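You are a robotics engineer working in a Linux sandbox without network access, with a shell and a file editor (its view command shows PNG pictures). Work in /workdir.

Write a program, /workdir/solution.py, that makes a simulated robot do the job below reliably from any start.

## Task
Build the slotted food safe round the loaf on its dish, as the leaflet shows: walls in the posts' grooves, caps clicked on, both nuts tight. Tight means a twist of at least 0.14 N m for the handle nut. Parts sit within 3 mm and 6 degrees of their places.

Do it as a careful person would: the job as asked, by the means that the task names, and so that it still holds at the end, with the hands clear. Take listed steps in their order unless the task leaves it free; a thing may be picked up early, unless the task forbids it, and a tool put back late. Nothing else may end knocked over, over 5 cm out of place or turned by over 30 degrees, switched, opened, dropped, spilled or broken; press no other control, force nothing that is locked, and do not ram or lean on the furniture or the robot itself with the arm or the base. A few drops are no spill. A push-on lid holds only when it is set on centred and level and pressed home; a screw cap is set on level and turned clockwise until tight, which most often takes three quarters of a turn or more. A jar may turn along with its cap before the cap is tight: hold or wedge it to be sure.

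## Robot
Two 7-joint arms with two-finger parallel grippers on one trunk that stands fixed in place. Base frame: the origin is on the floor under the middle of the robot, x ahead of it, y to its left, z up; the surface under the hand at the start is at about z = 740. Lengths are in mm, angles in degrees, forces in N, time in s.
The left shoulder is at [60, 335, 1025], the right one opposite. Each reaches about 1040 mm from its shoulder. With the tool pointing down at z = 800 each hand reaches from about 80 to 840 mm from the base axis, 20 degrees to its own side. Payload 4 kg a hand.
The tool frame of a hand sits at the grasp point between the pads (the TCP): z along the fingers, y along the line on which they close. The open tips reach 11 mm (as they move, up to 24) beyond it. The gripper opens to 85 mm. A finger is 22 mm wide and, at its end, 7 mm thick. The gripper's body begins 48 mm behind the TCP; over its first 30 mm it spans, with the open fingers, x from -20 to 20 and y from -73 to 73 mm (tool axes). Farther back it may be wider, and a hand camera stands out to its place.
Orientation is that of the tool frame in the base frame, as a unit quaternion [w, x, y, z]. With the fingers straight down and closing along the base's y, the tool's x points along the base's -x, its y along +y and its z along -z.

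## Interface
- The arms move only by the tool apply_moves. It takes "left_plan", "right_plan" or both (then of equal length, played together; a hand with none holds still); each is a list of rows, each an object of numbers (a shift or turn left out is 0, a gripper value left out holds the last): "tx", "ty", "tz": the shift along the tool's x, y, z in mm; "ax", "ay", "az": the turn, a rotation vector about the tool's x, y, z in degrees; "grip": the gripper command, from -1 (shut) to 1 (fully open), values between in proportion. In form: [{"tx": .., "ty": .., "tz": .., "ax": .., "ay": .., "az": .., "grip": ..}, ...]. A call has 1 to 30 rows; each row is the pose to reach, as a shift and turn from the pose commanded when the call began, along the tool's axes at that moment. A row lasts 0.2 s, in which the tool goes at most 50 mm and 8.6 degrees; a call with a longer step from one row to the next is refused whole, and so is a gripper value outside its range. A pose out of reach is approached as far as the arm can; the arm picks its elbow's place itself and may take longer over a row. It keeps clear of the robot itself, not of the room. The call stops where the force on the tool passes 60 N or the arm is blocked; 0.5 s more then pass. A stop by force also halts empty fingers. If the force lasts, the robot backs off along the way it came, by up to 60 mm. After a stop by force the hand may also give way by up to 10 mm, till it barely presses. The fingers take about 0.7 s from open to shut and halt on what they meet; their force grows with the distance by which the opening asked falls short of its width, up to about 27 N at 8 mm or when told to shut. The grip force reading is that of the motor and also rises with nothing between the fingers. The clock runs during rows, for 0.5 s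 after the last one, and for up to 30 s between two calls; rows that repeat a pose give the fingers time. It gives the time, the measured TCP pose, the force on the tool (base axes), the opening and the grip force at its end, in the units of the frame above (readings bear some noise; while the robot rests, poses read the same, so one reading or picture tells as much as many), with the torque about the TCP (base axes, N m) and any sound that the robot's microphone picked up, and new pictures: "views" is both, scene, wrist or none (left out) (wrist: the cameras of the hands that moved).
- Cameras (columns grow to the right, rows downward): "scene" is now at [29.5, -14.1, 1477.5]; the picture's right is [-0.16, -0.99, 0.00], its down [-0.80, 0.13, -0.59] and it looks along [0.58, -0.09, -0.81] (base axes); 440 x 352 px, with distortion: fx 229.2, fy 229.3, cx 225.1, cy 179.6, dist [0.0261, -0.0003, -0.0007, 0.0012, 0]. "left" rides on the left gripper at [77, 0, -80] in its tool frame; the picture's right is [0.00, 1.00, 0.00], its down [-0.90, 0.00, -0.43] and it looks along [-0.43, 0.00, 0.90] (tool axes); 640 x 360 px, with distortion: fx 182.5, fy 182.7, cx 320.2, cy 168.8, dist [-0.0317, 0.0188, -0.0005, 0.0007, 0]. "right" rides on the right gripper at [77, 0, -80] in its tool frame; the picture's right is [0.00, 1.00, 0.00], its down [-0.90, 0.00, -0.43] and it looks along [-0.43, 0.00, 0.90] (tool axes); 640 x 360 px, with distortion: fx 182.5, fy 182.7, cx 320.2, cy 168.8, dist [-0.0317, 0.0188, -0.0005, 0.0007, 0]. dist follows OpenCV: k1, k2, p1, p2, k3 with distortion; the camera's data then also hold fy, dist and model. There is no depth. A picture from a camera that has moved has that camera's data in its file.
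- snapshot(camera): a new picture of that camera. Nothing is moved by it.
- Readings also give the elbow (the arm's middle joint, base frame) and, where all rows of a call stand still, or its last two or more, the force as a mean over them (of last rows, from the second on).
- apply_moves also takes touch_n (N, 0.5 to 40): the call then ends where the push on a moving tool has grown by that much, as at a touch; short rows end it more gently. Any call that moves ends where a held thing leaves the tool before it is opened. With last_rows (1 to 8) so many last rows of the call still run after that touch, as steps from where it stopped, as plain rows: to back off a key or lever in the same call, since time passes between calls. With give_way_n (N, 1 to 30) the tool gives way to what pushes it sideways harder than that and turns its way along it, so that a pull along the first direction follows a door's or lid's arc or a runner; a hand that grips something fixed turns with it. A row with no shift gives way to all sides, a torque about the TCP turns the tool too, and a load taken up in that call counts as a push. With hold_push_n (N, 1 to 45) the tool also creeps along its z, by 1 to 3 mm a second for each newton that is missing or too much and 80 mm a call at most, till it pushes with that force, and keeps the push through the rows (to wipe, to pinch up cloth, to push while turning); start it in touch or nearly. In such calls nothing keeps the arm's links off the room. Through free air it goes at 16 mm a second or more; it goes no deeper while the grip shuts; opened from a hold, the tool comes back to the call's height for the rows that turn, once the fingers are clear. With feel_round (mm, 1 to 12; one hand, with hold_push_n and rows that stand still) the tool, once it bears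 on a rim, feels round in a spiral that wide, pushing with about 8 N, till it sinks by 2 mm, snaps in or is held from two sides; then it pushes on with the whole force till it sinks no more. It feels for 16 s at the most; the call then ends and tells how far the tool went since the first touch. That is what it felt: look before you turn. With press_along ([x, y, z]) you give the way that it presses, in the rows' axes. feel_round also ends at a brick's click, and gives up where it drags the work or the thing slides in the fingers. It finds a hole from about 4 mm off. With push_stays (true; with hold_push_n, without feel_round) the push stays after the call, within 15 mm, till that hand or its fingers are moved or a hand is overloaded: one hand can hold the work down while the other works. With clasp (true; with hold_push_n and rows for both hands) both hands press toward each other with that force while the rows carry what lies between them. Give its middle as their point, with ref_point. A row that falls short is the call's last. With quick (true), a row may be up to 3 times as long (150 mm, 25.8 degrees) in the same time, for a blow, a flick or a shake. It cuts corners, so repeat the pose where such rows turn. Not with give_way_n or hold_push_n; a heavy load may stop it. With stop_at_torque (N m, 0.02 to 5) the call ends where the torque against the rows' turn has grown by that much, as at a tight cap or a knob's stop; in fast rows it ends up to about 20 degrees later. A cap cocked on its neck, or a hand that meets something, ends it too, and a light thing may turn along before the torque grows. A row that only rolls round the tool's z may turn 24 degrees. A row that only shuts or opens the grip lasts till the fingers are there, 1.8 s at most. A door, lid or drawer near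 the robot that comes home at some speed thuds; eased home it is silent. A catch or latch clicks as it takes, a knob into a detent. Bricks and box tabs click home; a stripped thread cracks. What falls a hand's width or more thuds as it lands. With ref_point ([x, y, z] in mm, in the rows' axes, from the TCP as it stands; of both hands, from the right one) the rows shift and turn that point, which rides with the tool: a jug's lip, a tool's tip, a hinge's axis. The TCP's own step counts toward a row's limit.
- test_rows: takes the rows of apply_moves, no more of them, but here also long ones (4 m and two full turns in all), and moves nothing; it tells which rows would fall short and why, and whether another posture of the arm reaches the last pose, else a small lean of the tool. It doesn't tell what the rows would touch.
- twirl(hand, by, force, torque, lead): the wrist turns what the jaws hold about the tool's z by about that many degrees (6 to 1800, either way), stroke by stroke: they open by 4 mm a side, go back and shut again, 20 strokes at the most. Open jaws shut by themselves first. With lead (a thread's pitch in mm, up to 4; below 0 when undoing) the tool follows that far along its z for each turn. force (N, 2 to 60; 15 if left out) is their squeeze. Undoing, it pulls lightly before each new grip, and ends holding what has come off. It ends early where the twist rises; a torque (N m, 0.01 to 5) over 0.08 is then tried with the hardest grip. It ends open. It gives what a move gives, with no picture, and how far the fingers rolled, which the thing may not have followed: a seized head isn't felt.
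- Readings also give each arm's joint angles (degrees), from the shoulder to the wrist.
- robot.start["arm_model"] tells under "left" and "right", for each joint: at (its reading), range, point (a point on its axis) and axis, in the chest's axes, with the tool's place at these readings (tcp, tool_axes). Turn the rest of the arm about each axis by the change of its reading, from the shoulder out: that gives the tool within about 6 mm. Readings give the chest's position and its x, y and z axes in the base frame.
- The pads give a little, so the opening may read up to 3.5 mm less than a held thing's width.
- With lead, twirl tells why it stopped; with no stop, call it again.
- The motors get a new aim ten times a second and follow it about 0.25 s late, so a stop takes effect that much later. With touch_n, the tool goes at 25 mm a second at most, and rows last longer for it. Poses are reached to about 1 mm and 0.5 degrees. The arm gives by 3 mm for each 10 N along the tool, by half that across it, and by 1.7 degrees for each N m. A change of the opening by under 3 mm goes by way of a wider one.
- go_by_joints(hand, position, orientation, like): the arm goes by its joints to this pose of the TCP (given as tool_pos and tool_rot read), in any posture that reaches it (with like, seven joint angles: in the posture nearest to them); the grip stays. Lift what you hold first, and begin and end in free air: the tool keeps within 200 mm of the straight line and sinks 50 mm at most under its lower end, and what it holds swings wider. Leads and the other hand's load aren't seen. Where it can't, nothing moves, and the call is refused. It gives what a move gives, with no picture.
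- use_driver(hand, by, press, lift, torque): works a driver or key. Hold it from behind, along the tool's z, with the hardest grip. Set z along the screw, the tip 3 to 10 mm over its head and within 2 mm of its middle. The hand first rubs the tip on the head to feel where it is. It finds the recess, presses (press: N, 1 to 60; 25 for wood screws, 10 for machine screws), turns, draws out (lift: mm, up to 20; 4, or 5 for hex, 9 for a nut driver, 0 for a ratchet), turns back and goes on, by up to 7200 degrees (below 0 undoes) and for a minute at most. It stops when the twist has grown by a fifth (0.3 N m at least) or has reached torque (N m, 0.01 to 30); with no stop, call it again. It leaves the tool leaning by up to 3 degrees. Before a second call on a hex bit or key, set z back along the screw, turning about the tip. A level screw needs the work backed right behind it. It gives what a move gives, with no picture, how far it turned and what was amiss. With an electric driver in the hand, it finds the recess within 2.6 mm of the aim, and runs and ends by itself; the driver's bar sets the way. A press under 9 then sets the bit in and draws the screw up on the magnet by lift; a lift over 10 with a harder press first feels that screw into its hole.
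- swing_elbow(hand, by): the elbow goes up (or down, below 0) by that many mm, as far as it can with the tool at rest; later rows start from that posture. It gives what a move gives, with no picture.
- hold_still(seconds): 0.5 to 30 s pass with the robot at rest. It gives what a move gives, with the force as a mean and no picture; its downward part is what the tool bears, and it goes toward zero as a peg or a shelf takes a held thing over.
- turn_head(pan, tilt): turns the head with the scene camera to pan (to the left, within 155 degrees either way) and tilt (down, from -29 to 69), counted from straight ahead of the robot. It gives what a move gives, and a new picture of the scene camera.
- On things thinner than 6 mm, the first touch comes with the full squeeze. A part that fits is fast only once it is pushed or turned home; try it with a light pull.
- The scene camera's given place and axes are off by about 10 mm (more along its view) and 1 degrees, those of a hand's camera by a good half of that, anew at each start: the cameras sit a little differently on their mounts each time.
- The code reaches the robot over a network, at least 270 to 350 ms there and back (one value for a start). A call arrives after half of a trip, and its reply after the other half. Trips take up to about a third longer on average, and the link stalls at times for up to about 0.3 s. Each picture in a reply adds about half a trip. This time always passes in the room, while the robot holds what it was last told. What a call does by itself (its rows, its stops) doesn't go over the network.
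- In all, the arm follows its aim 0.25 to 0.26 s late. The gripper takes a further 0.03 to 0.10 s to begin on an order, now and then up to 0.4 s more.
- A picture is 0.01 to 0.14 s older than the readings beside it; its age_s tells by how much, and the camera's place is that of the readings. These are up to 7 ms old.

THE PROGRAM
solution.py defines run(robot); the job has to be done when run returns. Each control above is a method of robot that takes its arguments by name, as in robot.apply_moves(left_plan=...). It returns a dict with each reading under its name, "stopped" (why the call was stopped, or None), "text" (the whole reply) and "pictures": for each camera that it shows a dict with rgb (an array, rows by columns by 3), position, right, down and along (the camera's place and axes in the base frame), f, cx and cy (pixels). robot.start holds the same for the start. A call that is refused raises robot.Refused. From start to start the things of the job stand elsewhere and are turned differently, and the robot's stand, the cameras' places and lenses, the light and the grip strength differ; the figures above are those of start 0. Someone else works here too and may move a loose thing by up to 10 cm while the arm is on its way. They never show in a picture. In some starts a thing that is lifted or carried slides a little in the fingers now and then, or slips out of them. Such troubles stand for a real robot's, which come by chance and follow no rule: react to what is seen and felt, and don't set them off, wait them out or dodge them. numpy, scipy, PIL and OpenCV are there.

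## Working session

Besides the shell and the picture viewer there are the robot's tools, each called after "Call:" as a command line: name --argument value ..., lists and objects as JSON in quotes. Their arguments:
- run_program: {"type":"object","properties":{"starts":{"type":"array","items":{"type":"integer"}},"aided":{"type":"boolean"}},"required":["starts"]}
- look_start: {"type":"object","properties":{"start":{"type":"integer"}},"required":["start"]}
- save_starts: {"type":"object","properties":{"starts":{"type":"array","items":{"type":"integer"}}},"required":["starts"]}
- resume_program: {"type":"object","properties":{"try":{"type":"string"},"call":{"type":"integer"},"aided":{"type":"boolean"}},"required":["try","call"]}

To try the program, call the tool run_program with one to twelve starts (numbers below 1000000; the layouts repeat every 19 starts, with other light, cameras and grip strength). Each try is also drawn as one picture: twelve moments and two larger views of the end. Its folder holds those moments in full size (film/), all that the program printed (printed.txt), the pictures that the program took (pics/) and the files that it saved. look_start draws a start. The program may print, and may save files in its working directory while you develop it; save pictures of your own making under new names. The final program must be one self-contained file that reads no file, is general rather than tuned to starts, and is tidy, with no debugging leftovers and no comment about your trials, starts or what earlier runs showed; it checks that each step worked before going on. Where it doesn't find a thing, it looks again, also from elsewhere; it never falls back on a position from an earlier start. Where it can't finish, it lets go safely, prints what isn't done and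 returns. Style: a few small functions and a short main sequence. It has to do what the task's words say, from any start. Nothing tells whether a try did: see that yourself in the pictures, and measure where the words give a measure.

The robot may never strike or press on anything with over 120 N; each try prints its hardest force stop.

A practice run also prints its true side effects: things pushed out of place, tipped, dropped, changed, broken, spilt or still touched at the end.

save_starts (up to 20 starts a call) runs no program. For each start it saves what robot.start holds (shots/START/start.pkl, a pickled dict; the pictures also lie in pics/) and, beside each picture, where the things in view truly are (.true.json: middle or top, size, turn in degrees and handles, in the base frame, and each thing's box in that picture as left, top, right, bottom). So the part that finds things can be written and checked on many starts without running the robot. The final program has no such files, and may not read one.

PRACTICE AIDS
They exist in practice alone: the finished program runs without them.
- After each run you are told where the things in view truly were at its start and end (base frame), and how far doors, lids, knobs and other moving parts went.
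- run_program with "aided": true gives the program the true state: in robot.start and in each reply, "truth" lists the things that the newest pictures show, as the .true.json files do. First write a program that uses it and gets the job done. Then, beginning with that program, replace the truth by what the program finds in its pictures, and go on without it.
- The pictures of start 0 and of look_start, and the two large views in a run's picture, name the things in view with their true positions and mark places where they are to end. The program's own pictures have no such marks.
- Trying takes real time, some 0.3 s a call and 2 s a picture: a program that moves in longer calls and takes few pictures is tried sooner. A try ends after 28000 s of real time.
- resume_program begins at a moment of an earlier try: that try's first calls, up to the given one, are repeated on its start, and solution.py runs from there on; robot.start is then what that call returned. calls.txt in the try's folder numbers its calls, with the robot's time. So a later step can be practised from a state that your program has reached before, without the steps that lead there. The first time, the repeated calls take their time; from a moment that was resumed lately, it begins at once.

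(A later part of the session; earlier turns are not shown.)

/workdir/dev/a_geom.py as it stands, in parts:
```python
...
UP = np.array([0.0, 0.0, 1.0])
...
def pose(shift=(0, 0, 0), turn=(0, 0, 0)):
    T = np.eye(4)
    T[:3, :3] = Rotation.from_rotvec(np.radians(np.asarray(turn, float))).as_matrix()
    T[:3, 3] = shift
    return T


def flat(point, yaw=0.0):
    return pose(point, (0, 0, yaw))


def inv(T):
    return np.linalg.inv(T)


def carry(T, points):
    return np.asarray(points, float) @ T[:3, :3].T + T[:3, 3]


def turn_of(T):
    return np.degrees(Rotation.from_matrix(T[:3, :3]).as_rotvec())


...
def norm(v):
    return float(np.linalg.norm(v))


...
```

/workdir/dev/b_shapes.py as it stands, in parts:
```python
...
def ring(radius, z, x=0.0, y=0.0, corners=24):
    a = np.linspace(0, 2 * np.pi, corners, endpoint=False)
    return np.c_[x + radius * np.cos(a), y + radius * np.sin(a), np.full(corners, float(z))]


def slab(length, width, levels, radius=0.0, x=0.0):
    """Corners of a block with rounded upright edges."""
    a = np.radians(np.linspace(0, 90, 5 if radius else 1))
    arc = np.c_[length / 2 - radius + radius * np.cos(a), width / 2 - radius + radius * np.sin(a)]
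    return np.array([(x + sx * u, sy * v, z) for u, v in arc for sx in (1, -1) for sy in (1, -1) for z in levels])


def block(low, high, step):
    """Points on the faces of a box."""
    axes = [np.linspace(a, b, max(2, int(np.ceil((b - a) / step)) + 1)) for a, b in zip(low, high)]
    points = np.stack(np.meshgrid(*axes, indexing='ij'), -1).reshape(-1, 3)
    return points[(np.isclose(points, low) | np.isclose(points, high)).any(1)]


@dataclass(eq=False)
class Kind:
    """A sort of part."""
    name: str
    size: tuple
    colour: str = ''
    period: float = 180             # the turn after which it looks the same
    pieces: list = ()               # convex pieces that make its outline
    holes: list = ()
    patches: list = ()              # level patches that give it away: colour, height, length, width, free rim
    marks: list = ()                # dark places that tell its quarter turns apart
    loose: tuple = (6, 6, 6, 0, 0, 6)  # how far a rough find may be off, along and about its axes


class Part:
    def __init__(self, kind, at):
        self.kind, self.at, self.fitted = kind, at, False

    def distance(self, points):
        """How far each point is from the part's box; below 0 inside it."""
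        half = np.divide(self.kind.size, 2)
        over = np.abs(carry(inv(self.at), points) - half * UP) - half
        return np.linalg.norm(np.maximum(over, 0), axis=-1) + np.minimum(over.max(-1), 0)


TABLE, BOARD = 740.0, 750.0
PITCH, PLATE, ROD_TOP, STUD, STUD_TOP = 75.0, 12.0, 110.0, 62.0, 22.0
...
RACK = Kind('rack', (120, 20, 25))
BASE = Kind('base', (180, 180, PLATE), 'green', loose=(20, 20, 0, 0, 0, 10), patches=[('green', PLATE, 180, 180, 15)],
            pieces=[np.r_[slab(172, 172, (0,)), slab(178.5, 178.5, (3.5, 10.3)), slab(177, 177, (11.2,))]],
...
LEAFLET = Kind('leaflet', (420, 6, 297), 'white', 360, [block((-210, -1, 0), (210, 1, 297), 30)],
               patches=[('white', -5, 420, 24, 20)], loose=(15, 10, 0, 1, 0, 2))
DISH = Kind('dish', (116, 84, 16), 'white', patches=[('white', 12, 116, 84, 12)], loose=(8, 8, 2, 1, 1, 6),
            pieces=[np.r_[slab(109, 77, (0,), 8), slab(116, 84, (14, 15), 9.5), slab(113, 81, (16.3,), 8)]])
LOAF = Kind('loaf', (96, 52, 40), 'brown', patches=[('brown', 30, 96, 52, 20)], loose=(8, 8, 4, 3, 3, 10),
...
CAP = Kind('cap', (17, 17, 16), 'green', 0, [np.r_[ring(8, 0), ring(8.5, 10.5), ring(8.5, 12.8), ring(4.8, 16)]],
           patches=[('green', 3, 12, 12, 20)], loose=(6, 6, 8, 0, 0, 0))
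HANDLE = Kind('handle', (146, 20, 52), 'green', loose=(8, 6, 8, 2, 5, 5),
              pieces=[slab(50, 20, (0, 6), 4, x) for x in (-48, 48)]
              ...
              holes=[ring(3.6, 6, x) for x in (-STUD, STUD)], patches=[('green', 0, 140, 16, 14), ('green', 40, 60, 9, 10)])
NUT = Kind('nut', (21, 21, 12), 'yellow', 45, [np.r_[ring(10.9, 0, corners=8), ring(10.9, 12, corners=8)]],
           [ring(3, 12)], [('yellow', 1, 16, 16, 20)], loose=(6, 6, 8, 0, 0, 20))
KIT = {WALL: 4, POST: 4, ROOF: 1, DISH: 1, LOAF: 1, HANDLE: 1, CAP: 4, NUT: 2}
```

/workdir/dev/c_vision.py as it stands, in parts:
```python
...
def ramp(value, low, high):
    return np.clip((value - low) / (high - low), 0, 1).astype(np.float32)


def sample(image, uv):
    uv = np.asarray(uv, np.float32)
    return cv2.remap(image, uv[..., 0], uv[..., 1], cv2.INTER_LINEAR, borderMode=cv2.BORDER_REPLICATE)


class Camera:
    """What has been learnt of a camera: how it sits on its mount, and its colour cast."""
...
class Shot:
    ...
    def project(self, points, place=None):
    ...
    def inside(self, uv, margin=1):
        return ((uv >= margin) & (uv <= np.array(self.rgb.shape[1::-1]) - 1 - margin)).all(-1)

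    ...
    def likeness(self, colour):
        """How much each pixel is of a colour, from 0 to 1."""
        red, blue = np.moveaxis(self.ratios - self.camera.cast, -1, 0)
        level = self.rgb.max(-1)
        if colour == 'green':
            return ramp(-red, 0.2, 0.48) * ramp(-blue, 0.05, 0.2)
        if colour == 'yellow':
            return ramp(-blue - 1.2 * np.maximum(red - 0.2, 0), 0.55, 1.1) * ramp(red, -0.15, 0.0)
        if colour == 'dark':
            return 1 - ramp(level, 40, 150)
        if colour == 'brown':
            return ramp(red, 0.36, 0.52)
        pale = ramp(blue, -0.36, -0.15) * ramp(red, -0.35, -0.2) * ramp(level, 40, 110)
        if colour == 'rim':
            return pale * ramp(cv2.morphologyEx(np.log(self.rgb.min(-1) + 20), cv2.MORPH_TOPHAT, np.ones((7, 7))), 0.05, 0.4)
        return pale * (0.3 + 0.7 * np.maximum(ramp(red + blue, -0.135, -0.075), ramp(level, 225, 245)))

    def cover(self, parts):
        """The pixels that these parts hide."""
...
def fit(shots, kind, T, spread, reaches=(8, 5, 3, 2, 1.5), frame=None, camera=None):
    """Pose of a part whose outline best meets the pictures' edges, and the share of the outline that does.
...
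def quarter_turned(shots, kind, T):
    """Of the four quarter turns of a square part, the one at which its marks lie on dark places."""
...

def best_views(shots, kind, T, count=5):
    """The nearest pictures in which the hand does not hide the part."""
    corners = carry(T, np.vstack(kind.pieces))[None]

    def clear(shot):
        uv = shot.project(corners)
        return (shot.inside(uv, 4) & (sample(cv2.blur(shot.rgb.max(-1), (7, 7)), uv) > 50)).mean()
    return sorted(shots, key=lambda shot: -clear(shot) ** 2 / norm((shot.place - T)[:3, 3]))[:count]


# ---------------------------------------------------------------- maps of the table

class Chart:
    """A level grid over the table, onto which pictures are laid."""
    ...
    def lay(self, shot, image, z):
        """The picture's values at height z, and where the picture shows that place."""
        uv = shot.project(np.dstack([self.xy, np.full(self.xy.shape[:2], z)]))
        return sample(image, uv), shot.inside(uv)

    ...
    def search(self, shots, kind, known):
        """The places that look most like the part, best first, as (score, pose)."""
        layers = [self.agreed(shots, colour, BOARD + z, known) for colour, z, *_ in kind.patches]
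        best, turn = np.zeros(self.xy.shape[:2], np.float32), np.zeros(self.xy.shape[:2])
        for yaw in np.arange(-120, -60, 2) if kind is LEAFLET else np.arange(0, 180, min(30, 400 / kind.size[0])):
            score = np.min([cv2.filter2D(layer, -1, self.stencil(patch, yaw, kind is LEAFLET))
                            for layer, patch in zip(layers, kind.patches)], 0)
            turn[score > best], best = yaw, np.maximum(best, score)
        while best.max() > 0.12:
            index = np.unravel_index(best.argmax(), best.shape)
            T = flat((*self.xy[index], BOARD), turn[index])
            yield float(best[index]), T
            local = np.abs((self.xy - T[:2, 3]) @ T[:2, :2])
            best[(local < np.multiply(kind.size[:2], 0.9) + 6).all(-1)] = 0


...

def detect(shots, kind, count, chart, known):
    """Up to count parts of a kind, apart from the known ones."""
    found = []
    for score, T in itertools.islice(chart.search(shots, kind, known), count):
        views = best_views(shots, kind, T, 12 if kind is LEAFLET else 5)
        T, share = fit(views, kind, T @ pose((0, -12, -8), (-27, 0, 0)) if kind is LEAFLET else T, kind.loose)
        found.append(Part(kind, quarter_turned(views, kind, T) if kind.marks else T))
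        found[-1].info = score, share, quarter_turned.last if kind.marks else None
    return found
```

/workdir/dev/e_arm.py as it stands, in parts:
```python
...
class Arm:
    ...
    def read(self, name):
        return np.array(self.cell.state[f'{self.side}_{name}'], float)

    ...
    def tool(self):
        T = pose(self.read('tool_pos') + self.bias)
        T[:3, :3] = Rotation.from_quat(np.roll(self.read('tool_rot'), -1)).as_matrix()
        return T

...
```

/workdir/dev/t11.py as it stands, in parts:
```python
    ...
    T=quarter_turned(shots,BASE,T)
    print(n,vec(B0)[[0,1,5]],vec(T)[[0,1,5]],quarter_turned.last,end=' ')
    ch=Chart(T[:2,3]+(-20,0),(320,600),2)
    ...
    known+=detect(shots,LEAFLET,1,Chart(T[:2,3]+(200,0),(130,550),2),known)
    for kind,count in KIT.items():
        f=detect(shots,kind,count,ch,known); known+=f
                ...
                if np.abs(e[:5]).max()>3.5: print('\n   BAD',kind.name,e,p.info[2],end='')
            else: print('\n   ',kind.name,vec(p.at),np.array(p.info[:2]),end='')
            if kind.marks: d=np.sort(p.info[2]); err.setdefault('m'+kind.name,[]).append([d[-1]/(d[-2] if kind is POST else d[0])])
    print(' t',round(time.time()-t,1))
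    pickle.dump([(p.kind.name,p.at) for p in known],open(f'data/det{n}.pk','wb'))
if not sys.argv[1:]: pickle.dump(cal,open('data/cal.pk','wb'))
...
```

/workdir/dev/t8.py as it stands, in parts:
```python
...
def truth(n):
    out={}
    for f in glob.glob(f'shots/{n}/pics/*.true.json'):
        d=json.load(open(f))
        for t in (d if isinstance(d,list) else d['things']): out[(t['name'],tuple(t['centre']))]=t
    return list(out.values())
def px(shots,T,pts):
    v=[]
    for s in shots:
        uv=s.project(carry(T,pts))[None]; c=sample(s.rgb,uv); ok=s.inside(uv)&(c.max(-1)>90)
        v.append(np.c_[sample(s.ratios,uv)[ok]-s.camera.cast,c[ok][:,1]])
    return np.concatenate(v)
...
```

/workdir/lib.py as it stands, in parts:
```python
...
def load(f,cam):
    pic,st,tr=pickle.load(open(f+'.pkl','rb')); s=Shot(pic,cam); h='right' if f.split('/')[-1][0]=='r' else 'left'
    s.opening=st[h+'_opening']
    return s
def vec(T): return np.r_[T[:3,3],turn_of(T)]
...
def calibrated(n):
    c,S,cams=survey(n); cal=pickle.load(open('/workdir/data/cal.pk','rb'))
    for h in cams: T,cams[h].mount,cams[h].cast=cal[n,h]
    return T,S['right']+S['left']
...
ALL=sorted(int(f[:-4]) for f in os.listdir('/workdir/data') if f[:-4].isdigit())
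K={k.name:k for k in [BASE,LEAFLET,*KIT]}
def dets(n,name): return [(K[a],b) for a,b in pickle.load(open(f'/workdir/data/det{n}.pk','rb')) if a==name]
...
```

View /workdir/v/a.png

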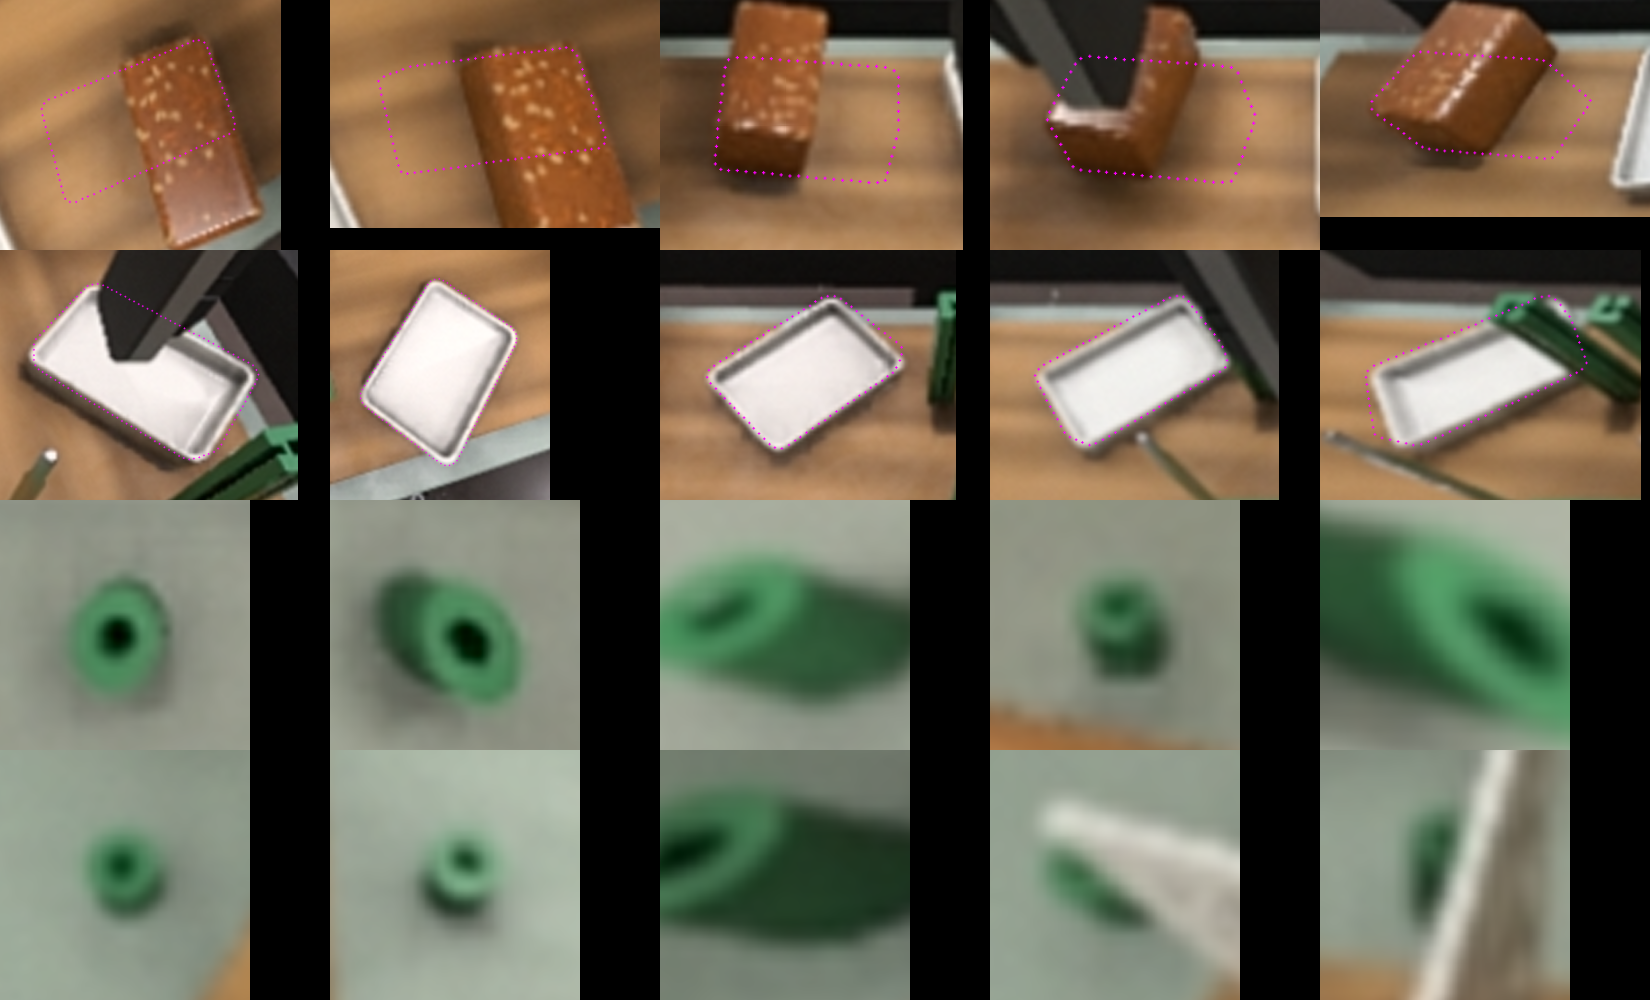

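View /workdir/v/b.png

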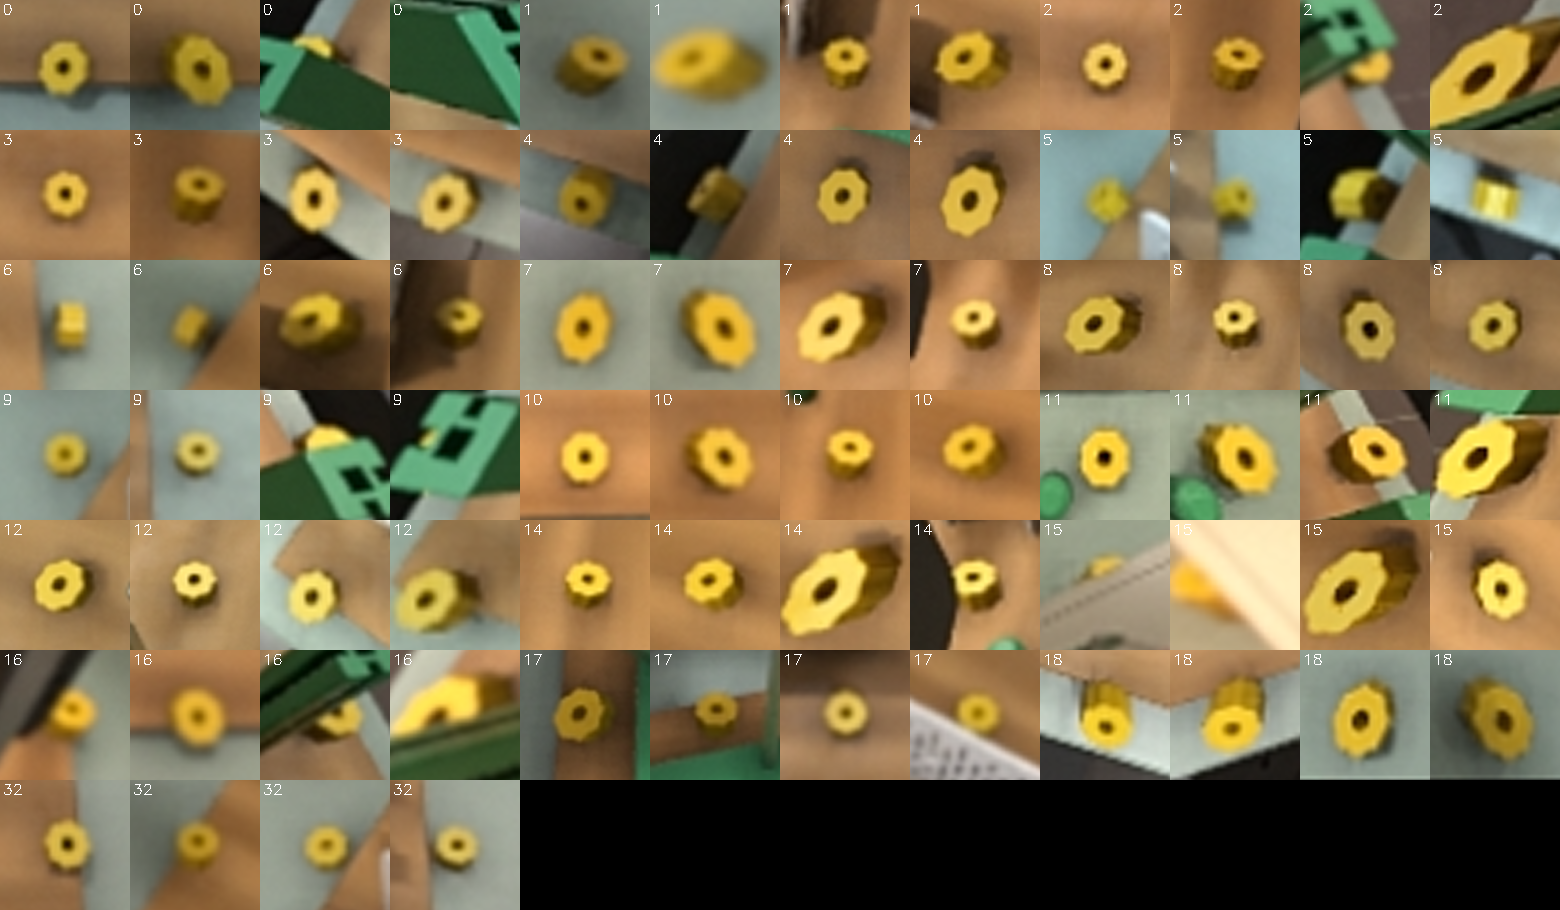

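```bash
cd /workdir && python3 - <<'E'
exec(open('/workdir/lib.py').read())
for n in (2,7,15):
    c,pics=pickle.load(open(f'data/{n}.pkl','rb'))
    for side in ('right','left'):
        D=[]
        for h,p,st in pics:
            if h!=side: continue
            s=Shot(p,Camera()); T=pose(st[h+'_tool_pos']); T[:3,:3]=Rotation.from_quat(np.roll(st[h+'_tool_rot'],-1)).as_matrix()
            D.append(np.r_[(s.tool-T)[:3,3],turn_of(s.tool@inv(T))])
        D=np.array(D); print(n,side,D.mean(0),D.std(0))
print(pics[0][1].keys(), pics[0][1]['position'], pics[0][1]['right'], pics[0][2]['text'])
# loaf colour
exec(open('/workdir/dev/t8.py').read().split("if __name__")[0])
for n in (0,4,15,16,42):
    T,shots=calibrated(n); t=[t for t in truth(n) if 'loaf' in t['name']][0]
    a=px(shots,flat(t['centre'],t['yaw']),block((-40,-20,-15),(40,20,15),4)); w=px(shots,T,block((-80,-130,0),(80,-110,0),4))
    f=lambda a:[np.percentile(v,[5,25,50,75,95]) for v in (a[:,0],a[:,1],a[:,0]+0.6*a[:,1])]
    print(n,*f(a),'|',*f(w))
E
```

```text
2 right [ 0.28 -0.08  0.09 -0.05 -0.04  0.08] [0.14 0.23 0.16 0.09 0.07 0.07]
2 left [ 0.16 -0.25  0.09 -0.05 -0.06  0.03] [0.31 0.44 0.11 0.04 0.05 0.07]
7 right [ 0.04  0.31  0.14 -0.02  0.04  0.02] [0.19 0.19 0.16 0.04 0.03 0.05]
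7 left [ 0.16  0.12  0.15 -0.04  0.04  0.04] [0.11 0.29 0.12 0.05 0.04 0.08]
15 right [ 0.48 -0.1   0.27  0.03  0.02 -0.03] [0.15 0.35 0.18 0.06 0.05 0.05]
15 left [ 0.05 -0.32  0.05  0.02  0.06 -0.04] [0.2  0.27 0.1  0.05 0.06 0.06]
dict_keys(['position', 'right', 'down', 'along', 'f', 'cx', 'cy', 'fy', 'dist', 'model', 'age_s', 'rgb']) [ 316.  -400.7 1129.9] [ 0.51  0.86 -0.  ] time_s: 9.0
left_tool_pos: [329.9, 600.2, 1030.2]
left_tool_rot: [0.0, 0.766, -0.643, 0.0]
left_force: [0.5, -0.7, 1.0]
left_wrist_torque: [-0.01, 0.01, 0.0]
left_opening: 85.3
left_grasp_force: 0.0
left_joint angles: [-50.1, 11.7, -5.9, 96.5, 1.1, 72.0, 124.1]
left_elbow: [112.2, 399.5, 1435.9]
right_tool_pos: [381.9, -439.5, 1049.9]
right_tool_rot: [0.0, 0.261, 0.965, -0.001]
right_force: [0.5, 0.6, -0.1]
right_wrist_torque: [-0.01, 0.0, 0.01]
right_opening: 84.9
right_grasp_force: 0.1
right_joint angles: [-38.2, 6.0, -21.4, 100.0, 2.3, 74.3, 166.0]
right_elbow: [91.4, -359.7, 1444.8]
right joints allow a turn about the tool's z of: [340.0, -10.0]
chest position: [-0.1, 0.1, 1024.9]
chest axes: [[1.0, 0.0, 0.0], [0.0, 1.0, 0.0], [0.0, 0.0, 1.0]]
head pan, tilt: [-7.7, 57.5]
0 [0.33 0.41 0.46 0.5  0.55] [-0.77 -0.64 -0.52 -0.42 -0.29] [0.06 0.11 0.14 0.17 0.19] | [0.   0.25 0.28 0.29 0.31] [-0.49 -0.47 -0.45 -0.41 -0.15] [-0.09 -0.01  0.01  0.02  0.03]
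4 [0.27 0.4  0.48 0.53 0.55] [-0.86 -0.76 -0.58 -0.41 -0.2 ] [0.02 0.07 0.13 0.16 0.19] | [0.   0.25 0.28 0.29 0.31] [-0.49 -0.47 -0.45 -0.41 -0.16] [-0.09 -0.01  0.01  0.02  0.03]
15 [-0.07  0.33  0.43  0.5   0.54] [-0.89 -0.69 -0.51 -0.33 -0.05] [-0.11  0.04  0.1   0.13  0.15] | [-0.02  0.19  0.26  0.28  0.31] [-0.51 -0.48 -0.46 -0.39 -0.16] [-0.11 -0.03 -0.01 -0.    0.01]
16 [0.28 0.36 0.43 0.49 0.53] [-0.75 -0.62 -0.48 -0.33 -0.22] [0.06 0.11 0.14 0.16 0.19] | [0.02 0.22 0.27 0.28 0.3 ] [-0.49 -0.47 -0.44 -0.39 -0.17] [-0.09 -0.01 -0.    0.01  0.02]
42 [0.31 0.4  0.48 0.52 0.54] [-0.82 -0.71 -0.56 -0.41 -0.25] [0.03 0.09 0.13 0.16 0.2 ] | [0.   0.19 0.28 0.29 0.31] [-0.48 -0.46 -0.43 -0.35 -0.15] [-0.09 -0.    0.01  0.02  0.03]
```

```bash
cd /workdir && python3 - <<'E'
exec(open('/workdir/lib.py').read())
for n in (0,7,15,18):
    T,shots=calibrated(n)
    ch=Chart(T[:2,3],(400,600),1); acc=0;w=0
    for s in shots:
        red,blue=np.moveaxis(s.ratios-s.camera.cast,-1,0); l=ramp(red,0.05,0.15)*ramp(-blue,0.2,0.32)
        t=ramp(-red,0.0,0.05)*ramp(blue,-0.25,-0.15)*ramp(s.rgb.max(-1),60,90)
        v,ins=ch.lay(s,np.dstack([l,t]),750); acc=acc+v*ins[...,None]
    m=acc[...,0]>acc[...,1]+0.3
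    k,lab,st,_=cv2.connectedComponentsWithStats(cv2.morphologyEx(m.astype(np.uint8),cv2.MORPH_OPEN,np.ones((15,15)))); i=1+st[1:,4].argmax()
    xs=np.where((lab==i).sum(1)>200)[0]; ys=np.where((lab==i).sum(0)>100)[0]
    print(n,xs[0]-400,xs[-1]-400,ys[0]-600,ys[-1]-600)
    tb=acc[...,1]>1; xs=np.where(tb.sum(1)>400)[0]; print('table x from',xs[0]-400)
E
```

```text
0 -250 130 -439 439
table x from -273
7 -249 130 -443 438
table x from -273
15 -250 130 -439 439
table x from -273
18 -250 130 -439 438
table x from -272
```

```bash
cd /workdir && python3 - <<'E'
s=open('dev/b_shapes.py').read()
s=s.replace("""    loose: tuple = (6, 6, 6, 0, 0, 6)  # how far a rough find may be off, along and about its axes
""","""    loose: tuple = ()               # how far a rough find may be off, along and about its axes
    boxes: list = ()                # the room that it takes, where that is less than its size
""")
a=s.index("class Part:"); b=s.index("TABLE, BOARD")
s=s[:a]+'''@dataclass(eq=False)
class Part:
    kind: Kind
    at: np.ndarray
    fitted: bool = False

    def distance(self, points):
        """How far the nearest of the points is from the part; below 0 inside it."""
        local, least = carry(inv(self.at), points), np.inf
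        for size in self.kind.boxes or [self.kind.size]:
            half = np.divide(size, 2)
            over = np.abs(local - half * UP) - half
            least = min(least, (np.linalg.norm(np.maximum(over, 0), axis=-1) + np.minimum(over.max(-1), 0)).min())
        return least


'''+s[b:]
s=s.replace("BASE = Kind(","PLANK = Kind('board', (880, 380, BOARD - TABLE), 'wood', pieces=[slab(880, 380, (0, 10))],\n             patches=[('wood', 0, 880, 380, 15)], loose=(15, 15, 0, 0, 0, 2))\nBASE = Kind(")
s=s.replace("loose=(8, 8, 2, 1, 1, 6),\n            pieces=[np.r_[slab(109, 77, (0,), 8), slab(116, 84, (14, 15), 9.5), slab(113, 81, (16.3,), 8)]])",
 "loose=(8, 8, 3, 0, 0, 6),\n            pieces=[np.r_[slab(114, 82, (11,), 9), slab(116, 84, (14, 15), 9.5), slab(113, 81, (16.3,), 8)]])")
s=s.replace("loose=(8, 6, 8, 2, 5, 5),","loose=(8, 6, 8, 2, 5, 5), boxes=[(146, 20, 6), (74, 12, 51)],")
s=s.replace("'yellow', 45, [np.r_[ring(10.9, 0, corners=8), ring(10.9, 12, corners=8)]]","'yellow', 0, [np.r_[ring(10.4, 0), ring(10.4, 12)]]").replace("loose=(6, 6, 8, 0, 0, 20))\nKIT","loose=(6, 6, 8, 0, 0, 0))\nKIT")
open('dev/b_shapes.py','w').write(s)

s=open('dev/c_vision.py').read()
s=s.replace("            return ramp(red, 0.36, 0.52)\n","            return ramp(red + 0.6 * blue, 0.04, 0.1) * ramp(red, 0.15, 0.3)\n        if colour == 'wood':\n            return ramp(red, 0.05, 0.15) * ramp(-blue, 0.2, 0.32)\n")
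s=s.replace("np.arange(-120, -60, 2) if kind is LEAFLET else","np.arange(-120, -60, 2) if kind in (LEAFLET, PLANK) else")
a=s.index("def detect(")
s=s[:a]+'''def detect(shots, kind, count, chart, known):
    """Up to count parts of a kind, apart from the known ones."""
    found, start = [], {LEAFLET: pose((0, -12, -8), (-27, 0, 0)), PLANK: pose((TABLE - BOARD) * UP)}.get(kind, np.eye(4))
    for score, T in itertools.islice(chart.search(shots, kind, known), count):
        views = shots if kind in (LEAFLET, PLANK) else best_views(shots, kind, T, known)
        T, share = fit(views, kind, T @ start, kind.loose)
        found.append(Part(kind, quarter_turned(views, kind, T) if kind.marks else T))
        found[-1].info = score, share, quarter_turned.last if kind.marks else None
    return found
'''
a=s.index("def best_views"); b=s.index("# ---------------------------------------------------------------- maps")
s=s[:a]+'''def best_views(shots, kind, T, known, count=5):
    """The nearest pictures in which neither the hand nor a known thing hides the part."""
    corners = carry(T, np.vstack(kind.pieces))[None]

    def worth(shot):
        uv, free = shot.project(corners), cv2.blur(shot.rgb.max(-1), (7, 7)) * (1 - shot.cover(known))
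        return (shot.inside(uv, 4) & (sample(free, uv) > 50)).mean() ** 2 / norm((shot.place - T)[:3, 3])
    return sorted(shots, key=worth)[-count:]


'''+s[b:]
open('dev/c_vision.py','w').write(s)
s=open('dev/t11.py').read()
s=s.replace("    for kind,count in KIT.items():","    pl=detect(shots,PLANK,1,Chart(T[:2,3],(400,650),5),known); print(vec(inv(T)@pl[0].at)[[0,1,5]],end='')\n    for kind,count in KIT.items():")
s=s.replace("for p in known],open","for p in known+pl],open").replace("            else: print('\\n   ',kind.name,vec(p.at),np.array(p.info[:2]),end='')\n","").replace("vec(B0)[[0,1,5]],","").replace(",quarter_turned.last,end",",end")
open('dev/t11.py','w').write(s)
E
sed -i 's/K={k.name:k for k in \[BASE,LEAFLET,/K={k.name:k for k in [BASE,LEAFLET,PLANK,/' lib.py; python3 dev/t11.py
```

```text
0 [ 621.59 -169.64  -90.03] [  0.42 -60.49   0.11] t 14.1
1 [522.68 -69.3   89.93] [   0.76   60.36 -180.  ]
   BAD post [ 0.42 -0.82  0.03  9.09  0.    0.52  0.46] [1.2  0.48 0.16 0.87]
   BAD cap [ 0.59  1.63 -3.75  0.    0.    0.71  0.86] None t 14.2
2 [572.28 -70.63  89.94] [  -0.04   60.55 -179.91]
   BAD cap [   0.11    0.3     1.24    0.   -180.      0.8     0.74] None t 14.0
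3 [522.66 -69.47  89.98] [   0.56   60.67 -179.97] t 14.1
4 [472.04 -19.99  89.87] [   0.1    60.47 -179.89] t 14.3
5 [ 522.14 -169.84   89.94] [   0.4    60.29 -179.89]
   BAD post [  1.73   1.71   1.77 -16.61   0.     0.53   0.53] [0.22 0.62 0.54 0.15] t 13.6
6 [572.27 -69.72  89.88] [  -0.16   60.83 -179.9 ]
   BAD cap [   1.41    0.59    1.38    0.   -180.      0.67    0.63] None t 13.9
7 [472.03 -70.05 -90.04] [ -0.31 -60.55   0.02] t 13.7
8 [571.95 -19.25  90.03] [  0.16  61.12 179.95] t 14.3
9 [472.53 -70.35 -90.13] [ -0.04 -60.6    0.08] t 13.7
10 [522.29 -69.28 -90.11] [ -0.12 -60.73   0.12]
   BAD post [-0.17  1.11  0.59 -7.96  0.    0.55  0.48] [0.06 0.68 1.81 1.18] t 14.1
11 [521.52 -70.36 -89.87] [ -0.01 -60.68  -0.06]
   BAD post [-0.24  0.62  0.59 -7.59  0.    0.56  0.61] [0.05 0.83 3.01 2.22] t 14.1
12 [ 571.7  -120.95  -89.97] [  0.36 -60.48   0.03]
   BAD post [-0.02  0.22  0.98 -7.38  0.    0.58  0.62] [0.02 0.62 1.93 1.33] t 14.5
14 [521.62 -70.28 -90.04] [ -0.21 -61.02   0.04] t 14.3
15 [521.8  -70.31 -90.03] [ -0.35 -60.36   0.06] t 13.9
16 [522.04 -69.84  90.02] [  -0.07   60.39 -179.98] t 13.8
17 [521.69 -19.56  90.04] [ -0.31  60.43 179.98] t 14.1
18 [ 472.89 -121.12  -89.98] [ -0.28 -60.5   -0.  ] t 14.5
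32 [522.07 -70.32 -90.05] [ -0.12 -60.48   0.08] t 15.3
42 [471.62 -20.7  -90.11] [  0.45 -61.02   0.11]
   BAD handle [ 0.46  0.87 -3.66 -0.7  -0.66  0.54  0.57] None t 14.0
wall 80 mean [-0.07  0.14 -0.04 -0.1  -0.59  0.55  0.67] sd [0.59 0.54 0.02 0.09 0.73 0.06 0.08] min [-1.49 -0.87 -0.06 -0.41 -2.98  0.46  0.53]
post 80 mean [-0.24  0.15  0.47 -0.43  0.    0.56  0.66] sd [0.46 0.46 0.58 2.65 0.   0.04 0.07] min [ -1.38  -0.85  -2.61 -16.61   0.     0.47   0.46]
mpost 80 mean [1.7] sd [0.17] min [1.14]
roof 20 mean [ 0.21 -0.    0.08  0.02  0.46  0.86  0.76] sd [0.48 0.41 0.62 0.24 0.24 0.03 0.02] min [-0.7  -1.08 -2.05 -0.48  0.15  0.77  0.72]
mroof 20 mean [7.33] sd [1.86] min [4.7]
dish 20 mean [-0.68 -0.12 -0.07  0.18  0.    0.69  0.84] sd [0.59 0.39 0.64 0.25 0.   0.06 0.06] min [-1.83 -1.02 -2.07 -0.41  0.    0.6   0.75]
loaf 19 mean [-0.33 -0.43 -0.65 -0.02  1.1   0.66  0.57] sd [0.69 0.63 0.94 0.53 0.95 0.04 0.03] min [-1.4  -1.95 -2.33 -0.84 -2.    0.59  0.51]
handle 20 mean [ 0.48  0.24 -1.25 -0.02  0.46  0.5   0.56] sd [0.64 0.74 0.82 0.46 0.59 0.04 0.06] min [-0.66 -0.92 -3.66 -0.7  -0.72  0.39  0.4 ]
cap 80 mean [ 0.21  0.36 -1.45  0.   -4.5   0.74  0.83] sd [ 0.6   0.74  0.84  0.   28.1   0.06  0.09] min [  -1.25   -1.16   -3.75    0.   -180.      0.5     0.61]
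```

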